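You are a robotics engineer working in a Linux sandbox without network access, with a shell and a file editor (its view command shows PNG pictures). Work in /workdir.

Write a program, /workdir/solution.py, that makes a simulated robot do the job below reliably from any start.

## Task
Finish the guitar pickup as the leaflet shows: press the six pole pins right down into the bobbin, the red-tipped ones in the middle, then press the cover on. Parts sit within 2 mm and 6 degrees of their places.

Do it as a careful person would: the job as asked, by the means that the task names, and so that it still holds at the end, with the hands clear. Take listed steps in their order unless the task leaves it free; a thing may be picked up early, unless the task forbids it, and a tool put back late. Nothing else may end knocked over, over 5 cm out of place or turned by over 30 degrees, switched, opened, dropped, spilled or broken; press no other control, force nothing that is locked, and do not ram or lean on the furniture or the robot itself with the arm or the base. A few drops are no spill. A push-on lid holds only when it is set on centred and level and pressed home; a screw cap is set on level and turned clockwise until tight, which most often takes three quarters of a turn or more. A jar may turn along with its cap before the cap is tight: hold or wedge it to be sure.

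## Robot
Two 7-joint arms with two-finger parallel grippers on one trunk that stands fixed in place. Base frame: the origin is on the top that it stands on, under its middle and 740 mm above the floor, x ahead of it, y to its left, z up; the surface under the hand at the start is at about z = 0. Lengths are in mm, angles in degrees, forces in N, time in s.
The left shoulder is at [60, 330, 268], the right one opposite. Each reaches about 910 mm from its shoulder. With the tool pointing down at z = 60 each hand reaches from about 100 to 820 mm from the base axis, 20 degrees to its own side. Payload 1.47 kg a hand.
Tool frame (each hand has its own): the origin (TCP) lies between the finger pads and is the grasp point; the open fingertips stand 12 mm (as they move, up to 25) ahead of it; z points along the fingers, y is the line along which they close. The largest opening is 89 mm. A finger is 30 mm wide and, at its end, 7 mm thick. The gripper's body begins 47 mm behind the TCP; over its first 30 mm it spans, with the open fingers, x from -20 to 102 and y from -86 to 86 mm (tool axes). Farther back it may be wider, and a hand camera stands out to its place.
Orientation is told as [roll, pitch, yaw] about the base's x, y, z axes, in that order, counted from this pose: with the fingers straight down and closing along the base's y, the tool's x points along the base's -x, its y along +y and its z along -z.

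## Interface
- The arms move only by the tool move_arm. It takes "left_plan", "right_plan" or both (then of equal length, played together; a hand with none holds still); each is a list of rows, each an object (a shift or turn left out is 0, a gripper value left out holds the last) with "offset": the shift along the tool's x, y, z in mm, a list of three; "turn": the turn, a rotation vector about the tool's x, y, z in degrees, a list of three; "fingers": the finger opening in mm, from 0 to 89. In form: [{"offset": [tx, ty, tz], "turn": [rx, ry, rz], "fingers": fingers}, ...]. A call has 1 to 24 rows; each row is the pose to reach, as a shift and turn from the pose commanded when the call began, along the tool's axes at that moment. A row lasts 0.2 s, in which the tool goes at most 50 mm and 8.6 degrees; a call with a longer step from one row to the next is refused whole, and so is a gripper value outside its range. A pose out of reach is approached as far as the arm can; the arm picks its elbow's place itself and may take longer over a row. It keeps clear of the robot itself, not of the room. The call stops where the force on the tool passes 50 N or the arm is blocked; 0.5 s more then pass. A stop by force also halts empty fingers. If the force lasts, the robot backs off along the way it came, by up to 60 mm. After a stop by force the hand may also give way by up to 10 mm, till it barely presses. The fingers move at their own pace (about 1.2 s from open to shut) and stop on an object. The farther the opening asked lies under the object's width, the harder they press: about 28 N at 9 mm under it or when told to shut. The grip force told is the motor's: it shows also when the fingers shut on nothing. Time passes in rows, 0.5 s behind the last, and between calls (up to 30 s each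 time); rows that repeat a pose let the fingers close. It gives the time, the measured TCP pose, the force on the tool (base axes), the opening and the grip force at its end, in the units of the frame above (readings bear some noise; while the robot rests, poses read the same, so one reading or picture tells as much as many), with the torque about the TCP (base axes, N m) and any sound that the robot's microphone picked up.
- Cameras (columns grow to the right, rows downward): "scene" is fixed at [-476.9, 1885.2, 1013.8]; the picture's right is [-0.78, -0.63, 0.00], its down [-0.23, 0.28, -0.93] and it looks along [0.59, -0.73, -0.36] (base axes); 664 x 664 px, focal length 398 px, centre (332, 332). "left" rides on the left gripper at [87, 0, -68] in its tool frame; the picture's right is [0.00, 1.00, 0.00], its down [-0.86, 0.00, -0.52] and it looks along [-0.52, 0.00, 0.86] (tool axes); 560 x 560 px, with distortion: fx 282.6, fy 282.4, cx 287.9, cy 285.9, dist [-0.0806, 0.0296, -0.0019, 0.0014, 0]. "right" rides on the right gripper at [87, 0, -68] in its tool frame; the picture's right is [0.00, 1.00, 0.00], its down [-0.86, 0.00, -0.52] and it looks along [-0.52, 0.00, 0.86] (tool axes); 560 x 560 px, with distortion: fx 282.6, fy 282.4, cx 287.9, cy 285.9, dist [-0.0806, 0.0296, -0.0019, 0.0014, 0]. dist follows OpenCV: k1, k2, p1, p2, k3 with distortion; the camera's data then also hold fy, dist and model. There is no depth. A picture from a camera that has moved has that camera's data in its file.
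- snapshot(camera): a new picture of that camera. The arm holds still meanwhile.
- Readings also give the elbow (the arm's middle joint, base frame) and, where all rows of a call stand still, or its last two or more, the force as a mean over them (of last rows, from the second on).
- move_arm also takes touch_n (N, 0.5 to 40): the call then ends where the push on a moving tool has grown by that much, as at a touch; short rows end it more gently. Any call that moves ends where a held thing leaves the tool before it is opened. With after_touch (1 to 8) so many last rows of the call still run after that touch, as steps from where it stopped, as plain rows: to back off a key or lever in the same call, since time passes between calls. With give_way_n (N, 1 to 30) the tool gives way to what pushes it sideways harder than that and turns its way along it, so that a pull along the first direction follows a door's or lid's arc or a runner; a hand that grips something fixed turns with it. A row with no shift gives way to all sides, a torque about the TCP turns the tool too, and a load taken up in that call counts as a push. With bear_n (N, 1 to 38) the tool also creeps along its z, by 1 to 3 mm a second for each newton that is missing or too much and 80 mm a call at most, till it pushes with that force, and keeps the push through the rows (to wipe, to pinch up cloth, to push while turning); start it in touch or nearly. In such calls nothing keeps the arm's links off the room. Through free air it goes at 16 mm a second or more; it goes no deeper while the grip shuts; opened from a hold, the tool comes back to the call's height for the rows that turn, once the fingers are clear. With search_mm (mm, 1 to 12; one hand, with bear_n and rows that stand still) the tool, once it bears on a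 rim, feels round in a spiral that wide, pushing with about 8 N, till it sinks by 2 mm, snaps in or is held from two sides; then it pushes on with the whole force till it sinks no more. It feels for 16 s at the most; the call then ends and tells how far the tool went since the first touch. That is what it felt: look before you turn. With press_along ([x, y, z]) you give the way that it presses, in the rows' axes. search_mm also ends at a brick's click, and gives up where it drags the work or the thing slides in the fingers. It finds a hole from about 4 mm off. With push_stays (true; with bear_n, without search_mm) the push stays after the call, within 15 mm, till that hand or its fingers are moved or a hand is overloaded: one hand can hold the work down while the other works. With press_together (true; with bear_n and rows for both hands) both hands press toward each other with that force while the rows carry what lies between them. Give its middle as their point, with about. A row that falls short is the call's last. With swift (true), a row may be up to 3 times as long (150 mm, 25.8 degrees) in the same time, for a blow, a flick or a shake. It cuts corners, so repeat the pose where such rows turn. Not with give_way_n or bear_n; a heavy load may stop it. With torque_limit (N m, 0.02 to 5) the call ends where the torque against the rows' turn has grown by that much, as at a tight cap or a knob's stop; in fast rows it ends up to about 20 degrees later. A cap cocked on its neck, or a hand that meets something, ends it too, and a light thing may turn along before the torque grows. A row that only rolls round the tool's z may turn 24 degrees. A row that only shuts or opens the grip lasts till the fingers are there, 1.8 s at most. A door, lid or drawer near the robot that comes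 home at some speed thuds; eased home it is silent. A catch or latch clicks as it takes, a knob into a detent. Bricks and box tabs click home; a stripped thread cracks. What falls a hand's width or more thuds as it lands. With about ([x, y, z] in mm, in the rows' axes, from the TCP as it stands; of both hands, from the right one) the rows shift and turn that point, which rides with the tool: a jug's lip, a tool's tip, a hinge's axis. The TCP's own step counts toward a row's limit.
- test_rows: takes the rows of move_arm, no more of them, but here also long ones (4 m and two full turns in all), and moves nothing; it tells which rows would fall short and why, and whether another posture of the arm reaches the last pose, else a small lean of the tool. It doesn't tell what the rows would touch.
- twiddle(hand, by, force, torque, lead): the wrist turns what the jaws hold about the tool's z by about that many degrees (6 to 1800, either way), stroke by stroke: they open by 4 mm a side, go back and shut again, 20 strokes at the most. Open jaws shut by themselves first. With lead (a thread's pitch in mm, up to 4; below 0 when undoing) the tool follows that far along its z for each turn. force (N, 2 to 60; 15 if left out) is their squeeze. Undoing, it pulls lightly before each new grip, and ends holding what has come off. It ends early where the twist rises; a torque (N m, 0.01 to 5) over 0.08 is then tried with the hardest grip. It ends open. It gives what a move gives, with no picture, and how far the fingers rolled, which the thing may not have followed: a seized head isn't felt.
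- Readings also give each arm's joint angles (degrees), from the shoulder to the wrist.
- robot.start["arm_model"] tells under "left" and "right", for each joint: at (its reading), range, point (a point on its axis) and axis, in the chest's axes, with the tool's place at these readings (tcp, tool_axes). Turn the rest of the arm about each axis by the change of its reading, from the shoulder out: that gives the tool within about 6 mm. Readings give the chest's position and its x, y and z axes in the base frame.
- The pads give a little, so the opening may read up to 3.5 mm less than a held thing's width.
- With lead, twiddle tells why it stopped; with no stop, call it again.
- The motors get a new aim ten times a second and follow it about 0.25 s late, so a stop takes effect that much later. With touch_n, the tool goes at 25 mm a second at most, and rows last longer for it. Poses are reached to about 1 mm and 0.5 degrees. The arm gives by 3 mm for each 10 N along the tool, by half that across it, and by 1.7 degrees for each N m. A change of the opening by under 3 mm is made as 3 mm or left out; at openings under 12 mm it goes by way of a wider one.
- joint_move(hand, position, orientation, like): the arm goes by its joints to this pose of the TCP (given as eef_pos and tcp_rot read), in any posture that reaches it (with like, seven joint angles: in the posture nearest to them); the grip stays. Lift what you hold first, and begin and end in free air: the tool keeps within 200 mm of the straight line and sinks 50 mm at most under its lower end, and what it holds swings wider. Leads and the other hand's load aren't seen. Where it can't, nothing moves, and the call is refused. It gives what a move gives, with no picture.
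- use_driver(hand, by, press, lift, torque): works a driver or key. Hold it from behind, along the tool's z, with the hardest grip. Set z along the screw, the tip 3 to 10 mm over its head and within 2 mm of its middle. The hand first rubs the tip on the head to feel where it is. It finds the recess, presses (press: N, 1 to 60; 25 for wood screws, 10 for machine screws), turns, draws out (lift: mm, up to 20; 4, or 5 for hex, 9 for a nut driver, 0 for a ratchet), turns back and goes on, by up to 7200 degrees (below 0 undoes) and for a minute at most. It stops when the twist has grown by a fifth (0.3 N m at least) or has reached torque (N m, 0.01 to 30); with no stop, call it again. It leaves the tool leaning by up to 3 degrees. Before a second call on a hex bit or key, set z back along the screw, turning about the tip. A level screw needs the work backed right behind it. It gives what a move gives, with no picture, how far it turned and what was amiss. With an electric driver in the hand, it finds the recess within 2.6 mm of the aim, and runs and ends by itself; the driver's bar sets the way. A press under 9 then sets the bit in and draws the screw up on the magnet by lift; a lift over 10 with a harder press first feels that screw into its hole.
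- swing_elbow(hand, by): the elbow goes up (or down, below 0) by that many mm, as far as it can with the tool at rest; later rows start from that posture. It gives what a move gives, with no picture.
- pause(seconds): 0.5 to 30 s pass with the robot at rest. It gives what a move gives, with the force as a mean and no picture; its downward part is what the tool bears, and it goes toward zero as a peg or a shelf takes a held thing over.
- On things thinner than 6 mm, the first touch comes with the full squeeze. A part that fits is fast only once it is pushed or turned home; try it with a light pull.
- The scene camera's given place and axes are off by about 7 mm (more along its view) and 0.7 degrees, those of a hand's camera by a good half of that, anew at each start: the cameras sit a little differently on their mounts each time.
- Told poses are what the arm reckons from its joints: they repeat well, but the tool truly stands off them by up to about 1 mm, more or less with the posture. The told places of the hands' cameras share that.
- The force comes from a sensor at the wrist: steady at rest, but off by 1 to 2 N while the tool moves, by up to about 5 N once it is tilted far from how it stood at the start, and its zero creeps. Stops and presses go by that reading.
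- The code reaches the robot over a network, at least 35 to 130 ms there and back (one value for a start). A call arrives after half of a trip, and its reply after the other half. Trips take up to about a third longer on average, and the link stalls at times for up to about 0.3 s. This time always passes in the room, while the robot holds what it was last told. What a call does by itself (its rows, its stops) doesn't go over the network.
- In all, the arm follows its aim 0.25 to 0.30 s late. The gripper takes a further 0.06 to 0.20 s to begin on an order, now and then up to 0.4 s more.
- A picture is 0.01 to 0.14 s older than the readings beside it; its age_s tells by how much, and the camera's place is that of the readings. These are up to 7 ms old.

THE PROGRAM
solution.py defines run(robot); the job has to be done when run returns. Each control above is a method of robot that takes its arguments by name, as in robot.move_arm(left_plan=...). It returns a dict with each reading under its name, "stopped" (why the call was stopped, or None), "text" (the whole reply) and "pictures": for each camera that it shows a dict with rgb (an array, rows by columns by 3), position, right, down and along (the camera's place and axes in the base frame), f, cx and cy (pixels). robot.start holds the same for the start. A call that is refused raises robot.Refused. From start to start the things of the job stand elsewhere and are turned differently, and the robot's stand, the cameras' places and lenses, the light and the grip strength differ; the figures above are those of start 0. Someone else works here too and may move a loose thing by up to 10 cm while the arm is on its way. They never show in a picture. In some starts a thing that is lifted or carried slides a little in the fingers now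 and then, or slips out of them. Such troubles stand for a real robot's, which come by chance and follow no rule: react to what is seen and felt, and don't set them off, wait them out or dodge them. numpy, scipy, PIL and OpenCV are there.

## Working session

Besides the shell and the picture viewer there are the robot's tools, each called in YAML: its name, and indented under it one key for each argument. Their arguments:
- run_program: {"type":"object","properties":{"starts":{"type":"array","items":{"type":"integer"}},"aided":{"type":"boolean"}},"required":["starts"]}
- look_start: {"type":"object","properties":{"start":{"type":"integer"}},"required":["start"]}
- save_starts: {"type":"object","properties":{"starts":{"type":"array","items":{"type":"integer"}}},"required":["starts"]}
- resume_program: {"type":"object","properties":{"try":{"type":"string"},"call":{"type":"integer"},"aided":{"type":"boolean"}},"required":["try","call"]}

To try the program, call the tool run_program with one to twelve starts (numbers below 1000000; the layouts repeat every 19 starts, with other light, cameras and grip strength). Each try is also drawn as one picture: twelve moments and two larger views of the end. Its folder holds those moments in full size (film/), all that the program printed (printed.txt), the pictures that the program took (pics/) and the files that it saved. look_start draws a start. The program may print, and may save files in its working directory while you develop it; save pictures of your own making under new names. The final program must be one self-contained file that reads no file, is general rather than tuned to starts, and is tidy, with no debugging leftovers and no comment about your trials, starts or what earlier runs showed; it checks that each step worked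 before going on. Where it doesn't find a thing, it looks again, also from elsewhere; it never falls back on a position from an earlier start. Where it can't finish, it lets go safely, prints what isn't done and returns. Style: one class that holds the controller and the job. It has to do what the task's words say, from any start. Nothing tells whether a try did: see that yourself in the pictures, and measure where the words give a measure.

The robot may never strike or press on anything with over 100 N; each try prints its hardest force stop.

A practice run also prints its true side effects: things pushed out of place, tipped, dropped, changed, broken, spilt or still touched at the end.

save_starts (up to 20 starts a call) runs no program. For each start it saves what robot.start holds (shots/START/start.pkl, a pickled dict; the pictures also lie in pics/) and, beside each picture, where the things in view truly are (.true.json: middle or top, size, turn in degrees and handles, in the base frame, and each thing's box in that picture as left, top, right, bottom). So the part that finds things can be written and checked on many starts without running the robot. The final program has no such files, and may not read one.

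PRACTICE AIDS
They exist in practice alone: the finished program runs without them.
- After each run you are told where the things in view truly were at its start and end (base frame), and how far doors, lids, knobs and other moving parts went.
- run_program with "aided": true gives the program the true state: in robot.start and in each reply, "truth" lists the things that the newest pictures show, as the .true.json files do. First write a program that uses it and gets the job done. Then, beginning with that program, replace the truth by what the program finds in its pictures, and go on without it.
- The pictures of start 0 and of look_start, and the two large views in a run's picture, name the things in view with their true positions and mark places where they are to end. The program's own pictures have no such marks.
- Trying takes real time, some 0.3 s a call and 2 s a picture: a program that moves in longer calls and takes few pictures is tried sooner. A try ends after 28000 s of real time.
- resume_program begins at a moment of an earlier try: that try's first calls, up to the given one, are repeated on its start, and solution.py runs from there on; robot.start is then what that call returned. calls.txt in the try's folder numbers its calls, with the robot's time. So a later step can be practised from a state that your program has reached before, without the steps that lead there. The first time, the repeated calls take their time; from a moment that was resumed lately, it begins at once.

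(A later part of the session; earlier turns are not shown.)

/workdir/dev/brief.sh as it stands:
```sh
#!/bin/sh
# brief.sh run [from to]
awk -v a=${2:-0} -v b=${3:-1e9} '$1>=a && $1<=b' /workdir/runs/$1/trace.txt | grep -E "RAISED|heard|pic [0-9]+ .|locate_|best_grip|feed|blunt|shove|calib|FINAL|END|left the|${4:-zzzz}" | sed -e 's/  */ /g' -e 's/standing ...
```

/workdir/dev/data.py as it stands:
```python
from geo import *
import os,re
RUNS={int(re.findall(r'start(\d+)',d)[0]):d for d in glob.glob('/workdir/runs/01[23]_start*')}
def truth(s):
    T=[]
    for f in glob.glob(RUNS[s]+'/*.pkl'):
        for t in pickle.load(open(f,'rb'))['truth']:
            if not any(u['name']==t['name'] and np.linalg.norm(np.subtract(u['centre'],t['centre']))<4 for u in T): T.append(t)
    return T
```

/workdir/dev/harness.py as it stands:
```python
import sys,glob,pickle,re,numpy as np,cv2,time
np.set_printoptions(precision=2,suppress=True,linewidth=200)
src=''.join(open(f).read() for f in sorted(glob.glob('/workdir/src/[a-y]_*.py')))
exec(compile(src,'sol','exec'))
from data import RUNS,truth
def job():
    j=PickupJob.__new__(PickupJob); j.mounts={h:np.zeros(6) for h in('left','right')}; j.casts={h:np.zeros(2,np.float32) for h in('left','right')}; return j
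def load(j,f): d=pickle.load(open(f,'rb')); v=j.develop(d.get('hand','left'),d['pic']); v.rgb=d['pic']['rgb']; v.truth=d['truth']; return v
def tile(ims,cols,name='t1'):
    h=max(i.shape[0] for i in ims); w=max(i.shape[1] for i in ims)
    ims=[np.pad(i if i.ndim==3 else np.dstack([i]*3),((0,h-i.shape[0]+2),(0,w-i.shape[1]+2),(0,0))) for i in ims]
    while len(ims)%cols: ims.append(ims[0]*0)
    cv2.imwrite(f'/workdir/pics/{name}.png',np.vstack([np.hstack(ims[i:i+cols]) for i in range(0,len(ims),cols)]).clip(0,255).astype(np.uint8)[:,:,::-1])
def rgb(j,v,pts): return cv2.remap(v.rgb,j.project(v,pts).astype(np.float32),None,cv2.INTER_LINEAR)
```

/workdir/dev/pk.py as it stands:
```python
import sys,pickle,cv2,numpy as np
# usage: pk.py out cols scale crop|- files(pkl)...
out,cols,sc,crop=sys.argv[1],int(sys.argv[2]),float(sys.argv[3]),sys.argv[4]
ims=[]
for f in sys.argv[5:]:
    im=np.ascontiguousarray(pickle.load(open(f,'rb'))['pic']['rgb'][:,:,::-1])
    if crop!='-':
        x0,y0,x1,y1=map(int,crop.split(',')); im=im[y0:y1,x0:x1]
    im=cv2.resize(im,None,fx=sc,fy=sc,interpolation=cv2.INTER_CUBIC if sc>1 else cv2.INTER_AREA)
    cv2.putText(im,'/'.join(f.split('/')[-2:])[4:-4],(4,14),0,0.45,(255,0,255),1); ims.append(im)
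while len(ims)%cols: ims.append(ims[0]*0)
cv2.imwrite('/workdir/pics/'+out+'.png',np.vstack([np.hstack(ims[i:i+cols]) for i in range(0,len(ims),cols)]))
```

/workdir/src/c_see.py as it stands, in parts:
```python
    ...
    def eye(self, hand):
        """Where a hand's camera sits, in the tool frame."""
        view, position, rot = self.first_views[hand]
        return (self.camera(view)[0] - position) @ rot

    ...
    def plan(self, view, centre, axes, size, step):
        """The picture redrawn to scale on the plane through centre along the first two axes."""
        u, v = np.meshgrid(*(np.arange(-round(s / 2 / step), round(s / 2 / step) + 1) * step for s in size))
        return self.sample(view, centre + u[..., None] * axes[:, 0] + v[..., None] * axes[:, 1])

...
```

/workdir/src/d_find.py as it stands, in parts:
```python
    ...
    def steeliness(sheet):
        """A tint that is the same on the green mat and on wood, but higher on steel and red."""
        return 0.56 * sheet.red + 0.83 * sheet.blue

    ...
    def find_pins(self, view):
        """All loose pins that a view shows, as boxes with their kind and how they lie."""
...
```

run_program:
  starts: [105,123,126,127]
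  aided: true

```text
start 105: the program ran to its end; ended at 3118 s after 2385 calls; force stops 0; side effects: none; picture: runs/029_start105/film.png
truly, at the start (base frame, mm): clamped pickup bobbin middle [207.0, -19.0, 29.0], turned -167.0 degrees; plain pole pin middle [174.0, 105.0, 22.0], turned -89.0 degrees; plain pole pin middle [174.0, 57.0, 22.0], turned -89.0 degrees; red-tipped pole pin middle [174.0, 81.0, 23.0], turned -89.0 degrees; red-tipped pole pin middle [206.0, 57.0, 23.0], turned -89.0 degrees; plain pole pin middle [243.0, 98.0, 13.0], turned 73.0 degrees; plain pole pin middle [206.0, 81.0, 22.0], turned -89.0 degrees; cream pickup cover middle [173.0, -226.0, 17.0], turned -56.0 degrees; pickup leaflet middle [481.0, -57.0, 133.0], turned -81.0 degrees; pickup board middle [202.0, -49.0, 9.0], turned -89.0 degrees
truly, at the end (base frame, mm): clamped pickup bobbin middle [208.0, -19.0, 29.0], turned -167.0 degrees; plain pole pin middle [192.0, -22.0, 41.0], turned -91.0 degrees; plain pole pin middle [223.0, -15.0, 41.0], turned -1.0 degrees; red-tipped pole pin middle [213.0, -18.0, 42.0], turned 109.0 degrees; red-tipped pole pin middle [203.0, -20.0, 42.0], turned -168.0 degrees; plain pole pin middle [233.0, -13.0, 41.0], turned -149.0 degrees; plain pole pin middle [194.0, -51.0, 35.0], turned -157.0 degrees; cream pickup cover middle [173.0, -226.0, 17.0], turned -56.0 degrees; pickup board middle [202.0, -49.0, 9.0], turned -89.0 degrees; pickup leaflet middle [481.0, -57.0, 133.0], turned -81.0 degrees
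Looking again: dropped on purpose.
Looking again: dropped on purpose.
Looking again: the plain pin doesn't snap home.
Looking again: the plain pin doesn't snap home.
Looking again: the plain pin left the fingers.
Looking again: dropped on purpose.
Looking again: no plain pin is to be had.
Looking again: no plain pin is to be had.
Looking again: no plain pin is to be had.
Looking again: no plain pin is to be had.
Looking again: no plain pin is to be had.
Looking again: no plain pin is to be had.
Looking again: no plain pin is to be had.
Looking again: no plain pin is to be had.
Looking again: no plain pin is to be had.
Looking again: no plain pin is to be had.
Not done: 1 pins and the cover are not pressed home.

start 123: the program ran to its end; ended at 2072 s after 993 calls; force stops 0; side effects: none; picture: runs/029_start123/film.png
truly, at the start (base frame, mm): clamped pickup bobbin middle [223.0, -67.0, 29.0], turned -144.0 degrees; plain pole pin middle [211.0, 134.0, 13.0], turned -112.0 degrees; plain pole pin middle [228.0, 63.0, 22.0], turned -92.0 degrees; red-tipped pole pin middle [228.0, 87.0, 23.0], turned -92.0 degrees; red-tipped pole pin middle [260.0, 62.0, 23.0], turned -92.0 degrees; plain pole pin middle [335.0, 95.0, 13.0], turned 118.0 degrees; plain pole pin middle [286.0, 75.0, 13.0], turned -137.0 degrees; cream pickup cover middle [163.0, -217.0, 17.0], turned -49.0 degrees; pickup leaflet middle [528.0, -64.0, 133.0], turned -87.0 degrees; pickup board middle [250.0, -44.0, 9.0], turned -92.0 degrees
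truly, at the end (base frame, mm): clamped pickup bobbin middle [223.0, -68.0, 29.0], turned -144.0 degrees; plain pole pin middle [236.0, -58.0, 41.0], turned 78.0 degrees; plain pole pin middle [211.0, -77.0, 41.0], turned -143.0 degrees; red-tipped pole pin middle [227.0, -65.0, 42.0], turned 139.0 degrees; red-tipped pole pin middle [219.0, -71.0, 42.0], turned -143.0 degrees; plain pole pin middle [202.0, -83.0, 41.0], turned -52.0 degrees; plain pole pin middle [270.0, -3.0, 13.0], turned 47.0 degrees; cream pickup cover middle [163.0, -217.0, 17.0], turned -49.0 degrees; pickup board middle [250.0, -44.0, 9.0], turned -92.0 degrees; pickup leaflet middle [528.0, -64.0, 133.0], turned -87.0 degrees
Looking again: dropped on purpose.
Looking again: dropped on purpose.
Looking again: the fingers didn't get the plain pin.
Looking again: no plain pin is to be had.
Looking again: no plain pin is to be had.
Looking again: no plain pin is to be had.
Looking again: no plain pin is to be had.
Looking again: no plain pin is to be had.
Looking again: no plain pin is to be had.
Looking again: no plain pin is to be had.
Looking again: no plain pin is to be had.
Looking again: no plain pin is to be had.
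Looking again: no plain pin is to be had.
Looking again: no plain pin is to be had.
Looking again: no plain pin is to be had.
Not done: 1 pins and the cover are not pressed home.

start 126: the program ran to its end; ended at 1235 s after 695 calls; force stops 0; side effects: none; picture: runs/029_start126/film.png
truly, at the start (base frame, mm): clamped pickup bobbin middle [245.0, -110.0, 29.0], turned -90.0 degrees; plain pole pin middle [229.0, 44.0, 22.0], turned -90.0 degrees; plain pole pin middle [229.0, -4.0, 22.0], turned -90.0 degrees; red-tipped pole pin middle [229.0, 20.0, 23.0], turned -90.0 degrees; red-tipped pole pin middle [330.0, -86.0, 13.0], turned -126.0 degrees; plain pole pin middle [261.0, 44.0, 22.0], turned -90.0 degrees; plain pole pin middle [261.0, 20.0, 22.0], turned -90.0 degrees; cream pickup cover middle [298.0, -279.0, 17.0], turned -10.0 degrees; pickup leaflet middle [513.0, -98.0, 133.0], turned -75.0 degrees; pickup board middle [255.0, -110.0, 9.0], turned -90.0 degrees
truly, at the end (base frame, mm): clamped pickup bobbin middle [245.0, -110.0, 29.0], turned -90.0 degrees; plain pole pin middle [245.0, -95.0, 41.0], turned -91.0 degrees; plain pole pin middle [245.0, -84.0, 41.0], turned -90.0 degrees; red-tipped pole pin middle [245.0, -105.0, 42.0], turned -89.0 degrees; red-tipped pole pin middle [245.0, -115.0, 42.0], turned -109.0 degrees; plain pole pin middle [245.0, -126.0, 41.0], turned 180.0 degrees; plain pole pin middle [245.0, -136.0, 41.0], turned 71.0 degrees; cream pickup cover middle [307.0, -104.0, 17.0], turned -87.0 degrees; pickup board middle [255.0, -110.0, 9.0], turned -90.0 degrees; pickup leaflet middle [530.0, -163.0, 133.0], turned -77.0 degrees
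truly, parts that move: brown carton left bottom flap turns from 90 (shut) to 0 (open) degrees: -1.1 at the start, -1.1 to -1.1 on the way, -1.1 at the end; brown carton right bottom flap turns from 90 (shut) to 0 (open) degrees: 1 at the start, 1 to 1 on the way, 1 at the end; brown carton front bottom flap turns from 90 (shut) to 0 (open) degrees: 0.2 at the start, 0.2 to 0.2 on the way, 0.2 at the end
Looking again: dropped on purpose.
Looking again: dropped on purpose.
Looking again: dropped on purpose.
Looking again: dropped on purpose.
Looking again: there is no room to take the cover.
Looking again: there is no room to take the cover.
Looking again: there is no room to take the cover.
Looking again: there is no room to take the cover.
Looking again: there is no room to take the cover.
Looking again: there is no room to take the cover.
Looking again: there is no room to take the cover.
Looking again: there is no room to take the cover.
Looking again: there is no room to take the cover.
Looking again: there is no room to take the cover.
Looking again: there is no room to take the cover.
Not done: 0 pins and the cover are not pressed home.

start 127: the program ran to its end; ended at 2006 s after 1177 calls; force stops 0; side effects: none; picture: runs/029_start127/film.png
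truly, at the start (base frame, mm): clamped pickup bobbin middle [274.0, -226.0, 29.0], turned -87.0 degrees; plain pole pin middle [356.0, 6.0, 3.0], turned 50.0 degrees; cream pickup cover middle [312.0, -338.0, 17.0], turned -18.0 degrees; pickup leaflet middle [517.0, -42.0, 133.0], turned -102.0 degrees; pickup board middle [255.0, -160.0, 9.0], turned -90.0 degrees
truly, at the end (base frame, mm): clamped pickup bobbin middle [274.0, -226.0, 29.0], turned -87.0 degrees; plain pole pin middle [273.0, -200.0, 41.0], turned -100.0 degrees; plain pole pin middle [275.0, -242.0, 41.0], turned -87.0 degrees; red-tipped pole pin middle [274.0, -221.0, 42.0], turned -87.0 degrees; red-tipped pole pin middle [274.0, -231.0, 42.0], turned 160.0 degrees; plain pole pin middle [275.0, -252.0, 41.0], turned -136.0 degrees; plain pole pin middle [274.0, -211.0, 41.0], turned 92.0 degrees; cream pickup cover middle [366.0, -236.0, 7.0], turned -93.0 degrees; pickup board middle [255.0, -160.0, 9.0], turned -90.0 degrees; pickup leaflet middle [533.0, -44.0, 133.0], turned -99.0 degrees; guitar body board middle [232.0, -160.0, -162.0], turned -90.0 degrees
Looking again: the red pin left the fingers.
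Looking again: dropped on purpose.
Looking again: the plain pin left the fingers.
Looking again: dropped on purpose.
Looking again: the fingers didn't get the red pin.
Looking again: dropped on purpose.
Looking again: dropped on purpose.
Looking again: the fingers met something beside the cover.
Looking again: the cover is not to be seen.
Looking again: the cover is not to be seen.
Looking again: something is in the way of the hand.
Looking again: there is no room to take the cover.
Looking again: something is in the way of the hand.
Looking again: something is in the way of the hand.
Looking again: there is no room to take the cover.
Looking again: the cover is not to be seen.
Looking again: the cover is not to be seen.
Looking again: the fingers didn't get the cover.
Not done: 0 pins and the cover are not pressed home.
```

```bash
cd /workdir; W=180 dev/brief.sh 029_start105 200 1500 "SABO|brush|stray|touch \(" | grep -v blunt | cut -c1-150 | head -70
```

```text
 206.4 pic 25 red-t[346, 341, 3] y-10 t90;
 206.4 locate_pin (red) -> (<top=[344.8 340.7 6. ] yaw=81.21 padding=0.00 kind=red  pointed=True>, left)
 206.4 best_grip (left, , 5.00) -> <position=[348.1 361.9 24.3] opening=14 cost=0 width=6.00 room=154.05 rating=-2.78 aside=[ 0.1 0.4 -0. ]>
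 241.7 pic 26 red-t[344, 337, 10] y5 t0;
 241.7 locate_pin (red) -> (<top=[342.3 336.6 19. ] yaw=91.23 padding=0.00 kind=red standing=True>, left)
 241.7 best_grip (left, , 0.00) -> <position=[342.3 336.6 37.3] opening=14 cost=0.00 width=6.00 room=140.41 rating=-2.80 aside=[ 0. -1. -0.]>
 278.6 feed ([212. -16.8 83.8], R, 4.50, 7.00) -> True
 286.4 pic 28 red-t[212, -17, 48] y109 t0;
 293.5 touch (red pin, [213.4 -16.4 75.3], R) -> 6.00
 297.3 mv16 bear=22 give=1 l [213.3, -16.7, 74.5] [-0.1, 0.5, 103.6] F [-0.2, -0.1, 20.1] op 0.0 ['heard: snap']
 303.8 pic 29 red-t[212, -17, 42] y109 t1;
 330.4 locate_pin (plain) -> (<top=[173.1 105.3 30. ] yaw=91.13 padding=0.00 kind=plain standing=True>, right)
 330.4 best_grip (right, , 0.00) -> <position=[173.1 105.3 48.3] opening=14 cost=0.00 width=6.00 room=15.31 rating=-3.00 aside=[-1. -0. -0.]>
 375.3 pic 37 plain[345, 290, 9] y170 t0;
 375.3 locate_pin (plain) -> (<top=[343.9 290. 17. ] yaw=91.13 padding=0.00 kind=plain standing=True>, left)
 375.3 best_grip (left, , 0.00) -> <position=[343.9 290. 35.3] opening=14 cost=0.00 width=6.00 room=56.53 rating=-3.00 aside=[-0. 1. -0.]>
 395.5 pic 38 plain[137, -32, 130] y-90 t7;
 409.1 feed ([191.9 -21.7 81.9], R, 4.50, 7.00) -> True
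 417.1 pic 39 plain[192, -22, 46] y-91 t0;
 424.4 touch (plain pin, [188.4 -22.5 73.3], R) -> 5.40
 428.2 mv16 bear=22 give=1 l [187.7, -22.7, 72.1] [-0.5, 0.2, 103.8] F [-0.4, 0.8, 22.3] op 0.0 ['heard: snap']
 435.1 pic 40 plain[192, -22, 41] y-91 t0;
 438.1 locate_pin (plain) -> (<top=[204.6 81.9 30. ] yaw=91.09 padding=0.00 kind=plain standing=True>, left)
 438.1 best_grip (left, , 0.00) -> <position=[204.6 81.9 48.3] opening=14 cost=0.00 width=6.00 room=15.26 rating=-3.00 aside=[-0. 1. -0.]>
 457.3 pic 42 plain[277, -6, 131] y169 t8;
 460.5 SABOTAGE [-2.8 0.1 8.9]
 461.8 fit_pin RAISED dropped on purpose
 466.6 pic 43 plain[227, -13, 50] y-89 t90;
 476.8 stray_on_bobbin  -> False
 489.2 touch (plain pin, [223.5 -13.9 73.3], R) -> 3.80
 503.9 fit_pin RAISED the plain pin doesn't snap home
 507.1 pic 48 plain[227, -10, 50] y94 t91;
 516.4 stray_on_bobbin  -> True
 545.2 brush_bobbin () -> None
 558.9 touch (plain pin, [223.7 -14.1 73.3], R) -> 4.00
 573.6 fit_pin RAISED the plain pin doesn't snap home
 585.8 stray_on_bobbin  -> True
 617.8 brush_bobbin () -> None
 620.6 pic 58 plain[227, -18, 50] y-81 t90;
 627.2 locate_pin (plain) -> (<top=[173.1 57.8 30. ] yaw=91.18 padding=0.00 kind=plain standing=True>, left)
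 627.2 best_grip (left, , 0.00) -> <position=[173.1 57.8 48.3] opening=14 cost=0.00 width=6.00 room=28.82 rating=-2.89 aside=[-0. 1. 0.]>
 673.1 feed ([221.1 -14.7 82.6], R, 4.50, 7.00) -> True
 680.8 pic 63 plain[223, -15, 46] y-2 t1; plain[233, -74, 13] y99 t90;
 688.2 touch (plain pin, [223.7 -13.9 73.3], R) -> 5.60
 692.0 mv16 bear=22 give=1 l [223.2, -13.8, 72.5] [0.2, 0.8, 104.0] F [0.5, 0.2, 21.9] op 0.0 ['heard: snap']
 698.7 pic 64 plain[223, -15, 41] y-1 t0;
 701.6 locate_pin (plain) -> (<top=[241.2 99. 16. ] yaw=39.49 padding=0.00 kind=plain  pointed=False>, left)
 701.6 best_grip (left, , 5.00) -> None
 701.6 best_grip (left, , 1.00) -> <position=[243.5 100.9 35.6] opening=13.00 cost=0.12 width=6.00 skew=0 room=2.90 rating=-2.78 aside=[ 0.8 0.6 -0. ]
 734.3 pic 66 plain[345, 341, 3] y170 t90;
 734.3 locate_pin (plain) -> (<top=[344.6 340.5 6. ] yaw=79.26 padding=0.00 kind=plain  pointed=False>, left)
 757.4 best_grip (left, , 5.00) -> None
 757.4 best_grip (left, , 1.00) -> <position=[344.6 340.5 25.6] opening=13.00 cost=0.00 width=6.00 skew=0 room=140.45 rating=-3.00 aside=[0.2 1. 0. ]>
 796.4 locate_pin (plain) -> (<top=[343.1 339.7 6. ] yaw=80.00 padding=0.00 kind=plain  pointed=False>, left)
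 819.6 best_grip (left, , 5.00) -> <position=[346.7 359.8 24.3] opening=14 cost=0 width=6.00 room=152.99 rating=-3.00 aside=[ 0.1 0.4 -0. ]>
 859.9 pic 72 plain[344, 337, 9] y-87 t0;
 859.9 locate_pin (plain) -> (<top=[342.4 336.8 17. ] yaw=90.99 padding=0.00 kind=plain standing=True>, left)
 859.9 best_grip (left, , 0.00) -> <position=[342.4 336.8 35.3] opening=14 cost=0.00 width=6.00 room=104.52 rating=-3.00 aside=[-0. 1. -0.]>
 889.0 feed ([231. -12.5 82.4], R, 4.50, 7.00) -> True
 897.0 pic 74 plain[233, -13, 47] y-149 t1;
 904.2 touch (plain pin, [233.8 -11.6 73.3], R) -> 5.90
 908.0 mv16 bear=22 give=1 l [233.4, -11.6, 72.3] [-0.1, 0.4, 103.8] F [0.2, -0.6, 21.4] op 0.0 ['heard: snap']
 914.6 pic 75 plain[233, -13, 41] y-149 t0;
 918.5 locate_pin (plain) -> (<top=[231.9 -73.5 16. ] yaw=9.49 padding=0.00 kind=plain  pointed=False>, left)
 918.5 best_grip (left, , 5.00) -> None
 918.5 best_grip (left, , 1.00) -> <position=[231.9 -73.5 35.6] opening=13.00 cost=0.00 width=6.00 skew=0 room=4.16 rating=-3.00 aside=[ 1. 0.2 -0. ]>
 952.5 locate_pin (plain) -> (<top=[344.4 341. 6. ] yaw=79.54 padding=0.00 kind=plain  pointed=False>, left)
 976.3 best_grip (left, , 5.00) -> <position=[348.1 361.1 24.3] opening=14 cost=0 width=6.00 room=155.00 rating=-3.00 aside=[ 0.1 0.4 -0. ]>
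 997.2 lay_down RAISED the plain pin left the fingers
 997.2 fit_pin RAISED the plain pin left the fingers
```

```bash
cd /workdir; W=180 dev/brief.sh 029_start123 200 1100 "SABO|brush|stray|touch \(" | grep -v blunt | cut -c1-150 | tail -32
```

```text
 542.3 pic 47 plain[270, -3, 13] y47 t90;
 552.2 stray_on_bobbin  -> False
 596.5 locate_pin (plain) -> (<top=[211.8 134. 16. ] yaw=158.17 padding=0.00 kind=plain  pointed=False>, right)
 596.5 best_grip (right, , 1.00) -> <position=[200.6 138.5 35.6] opening=13.00 cost=0.48 width=6.00 skew=0 room=2.82 rating=-2.28 aside=[-0.9 0.4 0. ]
 639.8 pic 60 plain[345, 291, 3] y170 t90;
 639.8 locate_pin (plain) -> (<top=[344.3 290.5 6. ] yaw=79.74 padding=0.00 kind=plain  pointed=False>, left)
 663.0 best_grip (left, , 5.00) -> None
 663.0 best_grip (left, , 1.00) -> <position=[344.8 293.5 25.6] opening=13.00 cost=0.12 width=6.00 skew=0 room=109.51 rating=-2.81 aside=[0.2 1. 0. ]>
 702.2 locate_pin (plain) -> (<top=[344. 339.8 6. ] yaw=79.33 padding=0.00 kind=plain  pointed=False>, left)
 725.4 best_grip (left, , 5.00) -> <position=[347.8 359.9 24.3] opening=14 cost=0 width=6.00 room=154.60 rating=-2.48 aside=[ 0.1 0.4 -0. ]>
 764.6 locate_pin (plain) -> (<top=[343.4 337.4 17. ] yaw=87.69 padding=0.00 kind=plain standing=True>, left)
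 764.6 best_grip (left, , 0.00) -> <position=[343.4 337.4 35.3] opening=14 cost=0.00 width=6.00 room=140.91 rating=-3.00 aside=[-0. -1. -0.]>
 800.3 feed ([235.1 -58.3 82.5], R, 4.50, 7.00) -> True
 808.7 pic 68 plain[236, -58, 48] y78 t1;
 815.8 touch (plain pin, [237. -57.4 73.3], R) -> 6.90
 819.7 mv16 bear=22 give=1 l [238.0, -58.2, 73.0] [0.8, 0.5, 125.9] F [-0.8, -0.6, 22.0] op 0.0 ['heard: snap']
 827.2 pic 69 plain[236, -58, 41] y79 t0;
 845.8 locate_pin (plain) -> (<top=[253.2 -73.1 38. ] yaw=35.58 padding=0.00 kind=plain  pointed=False>, left)
 845.8 best_grip (left, , 5.00) -> None
 845.8 best_grip (left, , 1.00) -> <position=[258.4 -80.4 57.4] opening=24.00 cost=0.96 width=17.00 skew=0 room=5.05 rating=-2.04 aside=[ 0.6 -0.8 0. 
 882.9 locate_pin (plain) -> (<top=[346.1 339.8 6. ] yaw=79.40 padding=0.00 kind=plain  pointed=False>, left)
 907.3 best_grip (left, , 5.00) -> <position=[349.9 359.9 24.3] opening=14 cost=0 width=6.00 room=156.54 rating=-3.00 aside=[ 0.1 0.4 -0. ]>
 947.1 locate_pin (plain) -> (<top=[344.2 338.2 17. ] yaw=87.82 padding=0.00 kind=plain standing=True>, left)
 947.1 best_grip (left, , 0.00) -> <position=[344.2 338.2 35.3] opening=14 cost=0.00 width=6.00 room=87.84 rating=-3.00 aside=[ 0. 1. -0.]>
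 974.9 feed ([201. -82.8 82. ], R, 4.50, 7.00) -> True
 983.0 pic 78 plain[202, -83, 46] y-52 t1;
 990.2 touch (plain pin, [199.5 -84.4 73.3], R) -> 6.10
 994.0 mv16 bear=22 give=1 l [199.6, -84.9, 72.9] [-0.1, 0.3, 126.5] F [-1.8, -0.2, 21.1] op 0.0 ['heard: snap']
1001.6 pic 79 plain[202, -83, 41] y-52 t0;
1058.3 locate_pin RAISED no plain pin is to be had
1058.3 fit_pin RAISED no plain pin is to be had
1075.6 stray_on_bobbin  -> False
```

```bash
cd /workdir; awk '$1>=516 && $1<=546' runs/029_start105/trace.txt | sed -e 's/  */ /g' | cut -c1-140; W=180 dev/brief.sh 029_start105 1000 1500 "SABO|brush|stray|touch \(" | grep -v blunt | cut -c1-130 | tail -14;  awk '$1>=1001 && $1<=1012' runs/029_start123/trace.txt | sed -e 's/  */ /g' | cut -c1-140
```

```text
 516.4 swing l [280.9, -24.6, 156.5] [0.1, 7.9, -0.1] F [0.1, -0.5, -0.3] op 0.0 
 516.4 pic 51
 516.4 measure_block () -> <hand=left position=[204.2 -24.2 236. ]> <top=[206. -18. 32.] yaw=13.64 padding=0.00> [-1.38, 0.7, 0.69, 0.84, -0
 516.4 stray_on_bobbin (<hand=left position=[204.2 -24.2 236. ]>) -> True
 518.0 swing l [198.9, 9.0, 134.7] [-0.2, -0.1, 13.5] F [0.3, -0.5, 0.0] op 0.0 
 519.0 mv2 l [199.6, 9.8, 101.6] [0.4, 0.1, 14.0] F [0.3, -0.2, -0.1] op 0.0 
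 521.0 mv7 touc=6 l [199.4, 9.1, 76.4] [-0.3, 0.0, 13.5] F [0.5, -0.2, 0.0] op 0.0 
 523.6 mv20 touc=4 l [203.8, -7.1, 76.8] [-0.3, -0.1, 13.5] F [0.3, -0.3, 1.4] op 0.0 row 10: TOUCH 
 524.6 mv2 l [203.1, -4.0, 76.5] [-0.3, 0.0, 13.5] F [0.2, -0.3, 0.1] op 0.0 
 526.0 mv4 l [203.0, -3.9, 134.6] [-0.3, 0.0, 13.5] F [0.1, -0.5, 0.1] op 0.0 
 527.0 swing l [175.0, 3.6, 134.3] [-0.3, -0.1, 13.5] F [0.4, -0.4, 0.0] op 0.0 
 528.0 mv2 l [175.9, 3.4, 102.7] [0.4, 0.1, 13.5] F [0.1, -0.3, 0.1] op 0.0 
 530.0 mv7 touc=6 l [174.8, 3.5, 73.3] [-0.2, -0.1, 14.0] F [0.1, -0.4, 0.2] op 0.0 
 534.8 mv21 touc=4 l [184.8, -33.6, 74.9] [-0.2, -0.1, 14.0] F [0.3, -0.3, -0.1] op 0.0 
 535.9 mv2 l [184.4, -31.0, 75.2] [-0.2, -0.1, 14.0] F [0.4, -0.3, 0.0] op 0.0 
 537.3 mv4 l [184.3, -30.3, 134.1] [-0.3, -0.1, 14.0] F [0.4, -0.3, -0.1] op 0.0 
 538.3 swing l [223.1, 14.9, 134.5] [-0.3, 0.0, 13.8] F [0.2, -0.3, 0.0] op 0.0 
 539.3 mv2 l [223.7, 15.6, 101.9] [0.4, 0.0, 13.3] F [0.4, -0.5, 0.0] op 0.0 
 541.3 mv7 touc=6 l [223.7, 14.4, 74.2] [0.0, 0.3, 13.8] F [0.3, -0.6, 0.4] op 0.0 
 544.1 mv20 touc=4 l [227.7, -3.0, 75.2] [-0.1, 0.3, 13.8] F [0.3, -0.3, 0.2] op 0.0 row 11: TOUCH 
 545.2 mv2 l [227.3, -0.3, 74.8] [-0.1, 0.3, 13.8] F [0.1, -0.5, -0.1] op 0.0 
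 545.2 brush_bobbin () -> None
1019.3 locate_pin (plain) -> (<top=[343.6 339. 6. ] yaw=78.10 padding=0.00 kind=plain  pointed=False>, left)
1042.8 best_grip (left, , 5.00) -> <position=[347.8 359. 24.3] opening=14 cost=0 width=6.00 room=155.29 rating=-2.83 aside=[ 0.1 0
1081.9 locate_pin (plain) -> (<top=[343.7 336.4 17. ] yaw=91.07 padding=0.00 kind=plain standing=True>, left)
1081.9 best_grip (left, , 0.00) -> <position=[343.7 336.4 35.3] opening=14 cost=0.00 width=6.00 room=141.73 rating=-2.88 aside=[ 0
1105.7 SABOTAGE [-3.7 3.4 21.8]
1106.9 fit_pin RAISED dropped on purpose
1114.7 pic 89 plain[177, -21, 56] y-164 t0;
1124.8 stray_on_bobbin  -> True
1159.5 brush_bobbin () -> None
1162.5 pic 93 plain[194, -51, 35] y-157 t90;
1325.2 locate_pin RAISED no plain pin is to be had
1325.2 fit_pin RAISED no plain pin is to be had
1341.3 stray_on_bobbin  -> False
1374.1 brush_bobbin () -> None
1001.6 swing l [322.2, 87.1, 185.1] [0.1, 7.8, -0.1] F [-1.2, -0.4, -0.5] op 0.0 
1001.6 pic 79 plain[202, -83, 41] y-52 t0;
1009.9 swing l [423.0, 341.2, 185.6] [0.0, 8.0, 0.0] F [-1.2, -0.5, -0.4] op 0.0 
1009.9 pic 80
```

```bash
cd /workdir; awk '$1>=1001 && $1<=1030' runs/029_start123/trace.txt | grep pic | tr '\n' ' ';  awk '$1>=1160 && $1<=1200' runs/029_start105/trace.txt | grep pic | tr '\n' ' '; python3 dev/pk.py t1 3 1.3 80,0,480,310 runs/029_start123/p079.pkl runs/029_start123/p081.pkl runs/029_start123/p083.pkl runs/029_start105/p047.pkl runs/029_start105/p051.pkl runs/029_start105/p093.pkl
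```

```text
1001.6 pic 79 plain[202, -83, 41] y-52 t0; 1009.9 pic 80 1018.6 pic 81 1021.0 pic 82 1024.6 pic 83 1028.3 pic 84 1162.5 pic 93 plain[194, -51, 35] y-157 t90; 1166.5 pic 94 1174.5 pic 95 1182.9 pic 96 1191.2 pic 97 
```

View /workdir/pics/t1.png

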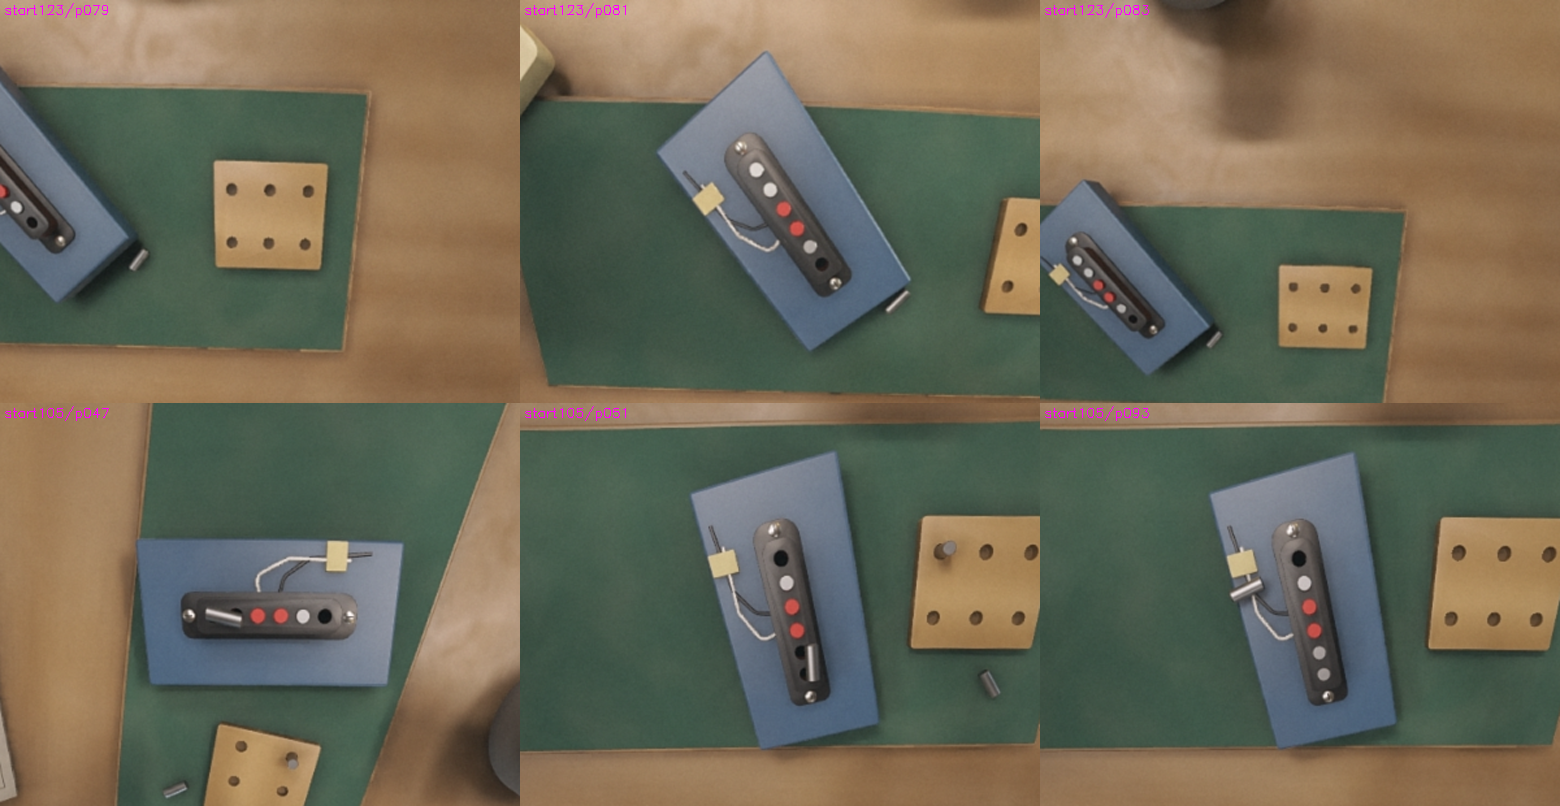

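```bash
cd /workdir; W=200 dev/brief.sh 029_start127 1400 2100 "SABO|feel \(|TOUCH|block" | grep -v "measure_block" | sed -e 's/padding=0.00//g' | awk '/SABOTAGE/{p++} p' | tail -62 | cut -c1-150; grep -h "leaf" runs/029_start126/trace.txt | grep " pic " | cut -c1-100
```

```text
1501.5 SABOTAGE [ 1.8 -3.6 21.1]
1502.5 fit_cover RAISED dropped on purpose
1508.3 pic 110 cream[368, -236, 7] y-93 t180;
1514.9 locate_cover () -> (<top=[ 368.3 -239. 20. ] yaw=65.70  lie=askew>, left)
1514.9 best_grip (left, , 0.50) -> <position=[ 371.6 -231.7 34.4] opening=36.00 cost=0.40 width=20.00 room=3.47 rating=-2.58 aside=[ 0.4 0.9 -0. ]>
1525.3 mv11 touc=2.0 l [371.4, -231.6, 39.1] [0.1, 0.1, 65.7] F [-1.5, -0.4, 1.0] op 36.5 row 9: TOUCH 
1525.3 feel (left, [ 371.6 -231.7 34.4]) -> 4.68
1528.1 mv12 touc=2.0 l [372.8, -230.2, 46.3] [0.1, 0.1, 65.7] F [-1.0, -0.7, 0.5] op 35.3 row 4: TOUCH 
1528.1 feel (left, [ 372.2 -230.3 34.4]) -> 11.88
1530.4 mv12 touc=2.0 l [372.5, -228.9, 45.9] [0.1, 0.2, 65.7] F [-0.6, -0.7, -0.7] op 35.3 row 3: TOUCH 
1530.4 feel (left, [ 372.9 -228.9 34.4]) -> 11.48
1530.4 take RAISED the fingers met something beside the cover
1530.4 fit_cover RAISED the fingers met something beside the cover
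1534.5 pic 114 leaf[525, -41, 133] y-101 t0;
1652.5 locate_cover RAISED the cover is not to be seen
1652.5 fit_cover RAISED the cover is not to be seen
1681.3 pic 145 leaf[528, -42, 133] y-100 t0;
1681.3 locate_cover RAISED the cover is not to be seen
1681.3 fit_cover RAISED the cover is not to be seen
1698.2 locate_cover () -> (<top=[ 413.1 -186.3 20. ] yaw=83.07  lie=side>, left)
1701.9 best_grip (left, , 2.00) -> None
1701.9 best_grip (left, , 0.50) -> <position=[ 413.1 -186.3 34.9] opening=30.00 cost=0.00 width=14.00 room=6.27 rating=-2.59 aside=[-0.1 -1. 0. ]>
1708.3 mv13 touc=6 l [412.8, -186.3, 91.6] [0.1, -0.3, 83.3] F [-0.1, -0.8, -1.0] op 30.4 row 4: TOUCH 
1708.3 take RAISED something is in the way of the hand
1708.3 fit_cover RAISED something is in the way of the hand
1741.3 locate_cover () -> (<top=[ 434.3 -232.7 20. ] yaw=159.04  lie=askew>, left)
1741.3 best_grip (left, , 0.50) -> None
1741.3 take RAISED there is no room to take the cover
1741.3 fit_cover RAISED there is no room to take the cover
1767.8 locate_cover () -> (<top=[ 414.6 -184.5 20. ] yaw=81.87  lie=side>, left)
1771.6 best_grip (left, , 2.00) -> None
1771.6 best_grip (left, , 0.50) -> <position=[ 413.4 -192.4 34.9] opening=30.00 cost=0.40 width=14.00 room=8.46 rating=-2.00 aside=[-0.1 -1. 0. ]>
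1777.5 mv13 touc=6 l [413.5, -192.6, 81.1] [0.2, 0.0, 81.9] F [-0.4, -0.8, -1.4] op 30.4 row 6: TOUCH 
1777.5 take RAISED something is in the way of the hand
1777.5 fit_cover RAISED something is in the way of the hand
1781.3 pic 171 leaf[533, -44, 133] y-99 t0;
1806.0 locate_cover () -> (<top=[ 423.1 -170. 20. ] yaw=80.10  lie=side>, left)
1809.9 best_grip (left, , 2.00) -> None
1809.9 best_grip (left, , 0.50) -> <position=[ 424.4 -162.2 35.2] opening=22.00 cost=0.90 width=14.00 room=3.81 rating=-2.08 aside=[-0.2 -1. 0. ]>
1816.6 mv13 touc=6 l [425.2, -162.7, 85.6] [-0.2, 0.1, 80.3] F [-0.2, -0.8, -1.3] op 22.4 row 6: TOUCH 
1816.6 take RAISED something is in the way of the hand
1816.6 fit_cover RAISED something is in the way of the hand
1852.8 locate_cover () -> (<top=[ 454.1 -237.4 20. ] yaw=168.69  lie=side>, left)
1860.0 best_grip (left, , 2.00) -> None
1860.0 best_grip (left, , 0.50) -> None
1860.0 take RAISED there is no room to take the cover
1860.0 fit_cover RAISED there is no room to take the cover
1906.8 locate_cover RAISED the cover is not to be seen
1906.8 fit_cover RAISED the cover is not to be seen
1940.9 locate_cover RAISED the cover is not to be seen
1940.9 fit_cover RAISED the cover is not to be seen
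1971.0 locate_cover () -> (<top=[ 360.4 -241.5 20. ] yaw=86.53  lie=askew>, right)
1971.0 best_grip (right, , 0.50) -> <position=[ 359.9 -249.5 38. ] opening=28.00 cost=1.65 width=20.00 room=4.00 rating=-1.06 aside=[-0.1 -1. 0. ]>
1989.8 mv11 touc=2.0 r [360.0, -249.7, 38.8] [0.1, -0.2, 86.5] F [0.0, -0.7, 1.4] op 28.1 row 11 (right hand): TOUCH 
1989.8 feel (right, [ 359.9 -249.5 38. ]) -> 0.84
1993.3 take RAISED the fingers didn't get the cover
1993.3 fit_cover RAISED the fingers didn't get the cover
1995.1 END {'left': array([-1.4, -0. , 3.2, -0.1, 0.1, 0.2]), 'right': array([ 4.5, 0.2, 2.9, -0.3, 0.1, 0.7])} cpu 153.776532576
2006.2 FINAL [('clamp', [274.0, -226.0, 29.0], 0), ('plain', [273.0, -200.0, 41.0], 0), ('plain', [275.0, -242.0, 41.0], 0), ('red-t', [274.0, -221.0,
   7.4 pic 1 clamp[245, -110, 29] y-90 t0; plain[229, 44, 22] y-90 t0; plain[229, -4, 22] y-90 t0; r
 514.2 pic 42 leaf[530, -163, 133] y-77 t0;
```

```bash
cd /workdir; awk '$1>=1508 && $1<=1560' runs/029_start127/trace.txt | grep -E "pic|leaf" | cut -c1-120| tr '\n' '|'; grep -E " pic " runs/029_start126/trace.txt | grep cream | cut -c1-90 | tail -2; python3 dev/pk.py t1 3 1.0 - runs/029_start127/p110.pkl runs/029_start127/p113.pkl runs/029_start127/p117.pkl
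```

```text
1508.3 pic 110 cream[368, -236, 7] y-93 t180;|1510.1 pic 111|1510.1 find_leaflet (<hand=left position=[ 197.4 -157.5  382.6]>) -> <top=[513.  -29.1 137.1] padding=0.00>|1512.2 pic 112|1514.9 pic 113|1534.5 pic 114 leaf[525, -41, 133] y-101 t0;|1536.1 pic 115|1536.1 find_leaflet (<hand=left position=[ 197.6 -159.1  382.2]>) -> <top=[521.7 -15.3 137.1] padding=0.00>|1538.9 pic 116|1541.7 pic 117|1547.9 pic 118|1553.8 pic 119|1556.2 pic 120|1056.7 pic 76 cream[248, -38, 127] y-91 t8;
1067.0 pic 77 cream[307, -104, 17] y-87 t0;
```

View /workdir/pics/t1.png

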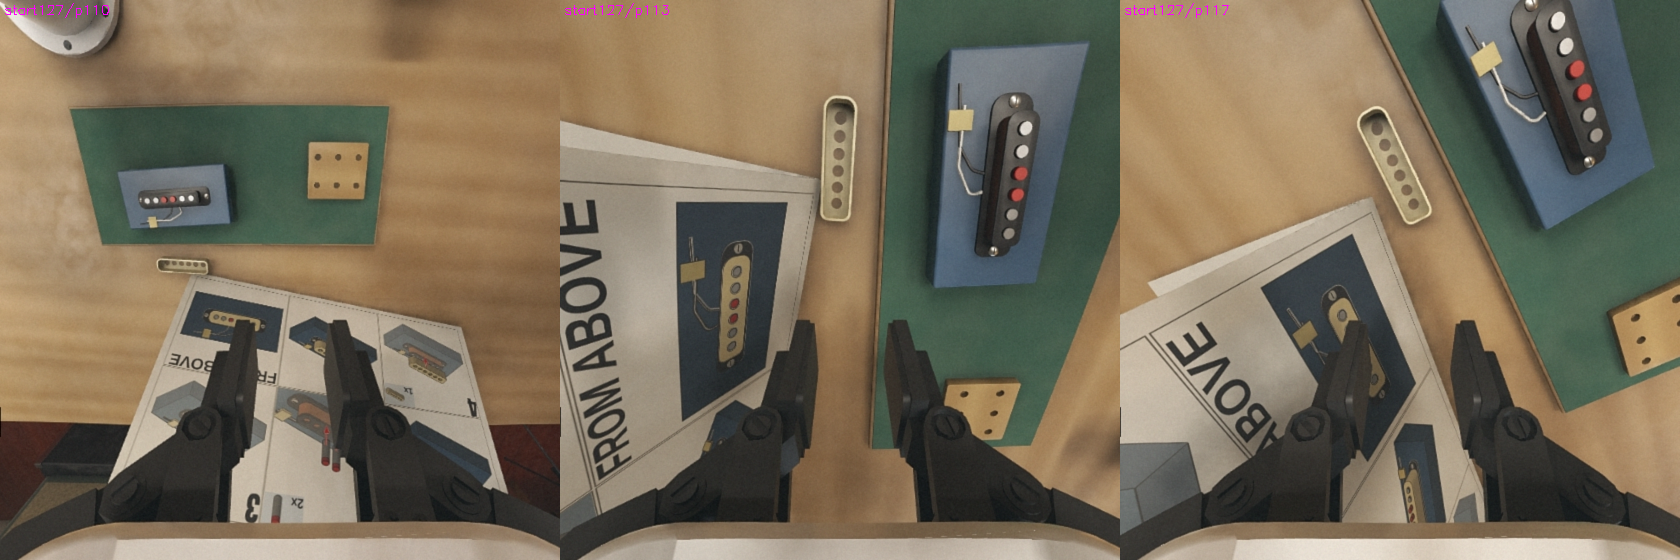

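```bash
cd /workdir/dev; ls; python3 - <<'E'
import pickle
d=pickle.load(open('/workdir/runs/029_start123/p079.pkl','rb'))
for t in d['truth']: print(t)
E
cat > data2.py <<'E'
from harness import *
def world(p):
    d=pickle.load(open(p,'rb')); j=job(); j.__dict__.update(d['world'])
    for b in (j.board,j.holder,j.leaflet,j.cover,j.block):
        if b: b.padding=0
    v=load(j,p); return j,v
E
cat > c23.py <<'E'
from data2 import *
ims=[]
for p in sys.argv[1:]:
    j,v=world('/workdir/runs/'+p+'.pkl')
    print(p,[(x.top.round(),x.kind,x.standing) for x in j.find_pins(v)])
    t=[t for t in v.truth if 'pin' in t['name'] and t['tilt']>30][0]
    sheet=j.plan(v,np.array([*t['centre'][:2],t['centre'][2]]),np.eye(3),(50,50),0.5)
    st=j.steeliness(sheet)
    for x in (rgb(j,v,sheet.points),(st+0.4)*400,(0.4-sheet.blue)*300,(sheet.red+0.4)*300,(sheet.light-3)*100): ims.append(cv2.resize(x.astype(np.float32),None,fx=2.5,fy=2.5,interpolation=cv2.INTER_NEAREST))
tile(ims,5)
E
python3 c23.py 029_start123/p079 029_start123/p083 029_start105/p093
```

```text
E.pkl
aim.py
ba1.py
base1.py
brief.sh
build.sh
c1.py
c10.py
c11.py
c12.py
c13.py
c14.py
c15.py
c16.py
c17.py
c18.py
c2.py
c20.py
c21.py
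c22.py
c3.py
c4.py
c5.py
c6.py
c7.py
c8.py
c9.py
cal.pkl
data.py
e1.py
e10.py
e11.py
e2.py
e3.py
e30.py
e31.py
e32.py
e4.py
e5.py
e6.py
e7.py
e8.py
e9.py
ed.py
feeds.py
geo.py
harness.py
holes.npy
k1.py
kin.py
layouts.pkl
lib0.py
m1.py
m2.py
mo.py
pk.py
slips.py
x1.npy
{'name': 'clamped pickup bobbin', 'centre': [223.0, -68.0, 29.0], 'size': [130.0, 70.0, 37.0], 'yaw': -144.0, 'tilt': 0, 'foot_top_z': [10.0, 47.0]}
{'name': 'plain pole pin', 'centre': [236.0, -58.0, 41.0], 'size': [6.0, 6.0, 17.0], 'yaw': 78.0, 'tilt': 0, 'foot_top_z': [32.0, 49.0]}
{'name': 'plain pole pin', 'centre': [211.0, -77.0, 41.0], 'size': [6.0, 6.0, 17.0], 'yaw': -143.0, 'tilt': 0, 'foot_top_z': [32.0, 49.0]}
{'name': 'red-tipped pole pin', 'centre': [227.0, -65.0, 42.0], 'size': [6.0, 6.0, 19.0], 'yaw': 139.0, 'tilt': 0, 'foot_top_z': [32.0, 51.0]}
{'name': 'red-tipped pole pin', 'centre': [219.0, -71.0, 42.0], 'size': [6.0, 6.0, 19.0], 'yaw': -143.0, 'tilt': 0, 'foot_top_z': [32.0, 51.0]}
{'name': 'plain pole pin', 'centre': [202.0, -83.0, 41.0], 'size': [6.0, 6.0, 17.0], 'yaw': -52.0, 'tilt': 0, 'foot_top_z': [32.0, 49.0]}
{'name': 'plain pole pin', 'centre': [270.0, -3.0, 13.0], 'size': [6.0, 6.0, 17.0], 'yaw': 47.0, 'tilt': 90, 'foot_top_z': [9.0, 17.0]}
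{'name': 'cream pickup cover', 'centre': [163.0, -217.0, 17.0], 'size': [72.0, 20.0, 14.0], 'yaw': -49.0, 'tilt': 0, 'foot_top_z': [10.0, 24.0]}
{'name': 'pickup board', 'centre': [250.0, -44.0, 9.0], 'size': [380.0, 170.0, 18.0], 'yaw': -92.0, 'tilt': 0, 'foot_top_z': [0.0, 18.0]}
{'name': 'pickup leaflet', 'centre': [528.0, -64.0, 133.0], 'size': [420.0, 193.0, 265.0], 'yaw': -87.0, 'tilt': 0, 'foot_top_z': [0.0, 265.0]}
029_start123/p079 []
029_start123/p083 []
029_start105/p093 []
```

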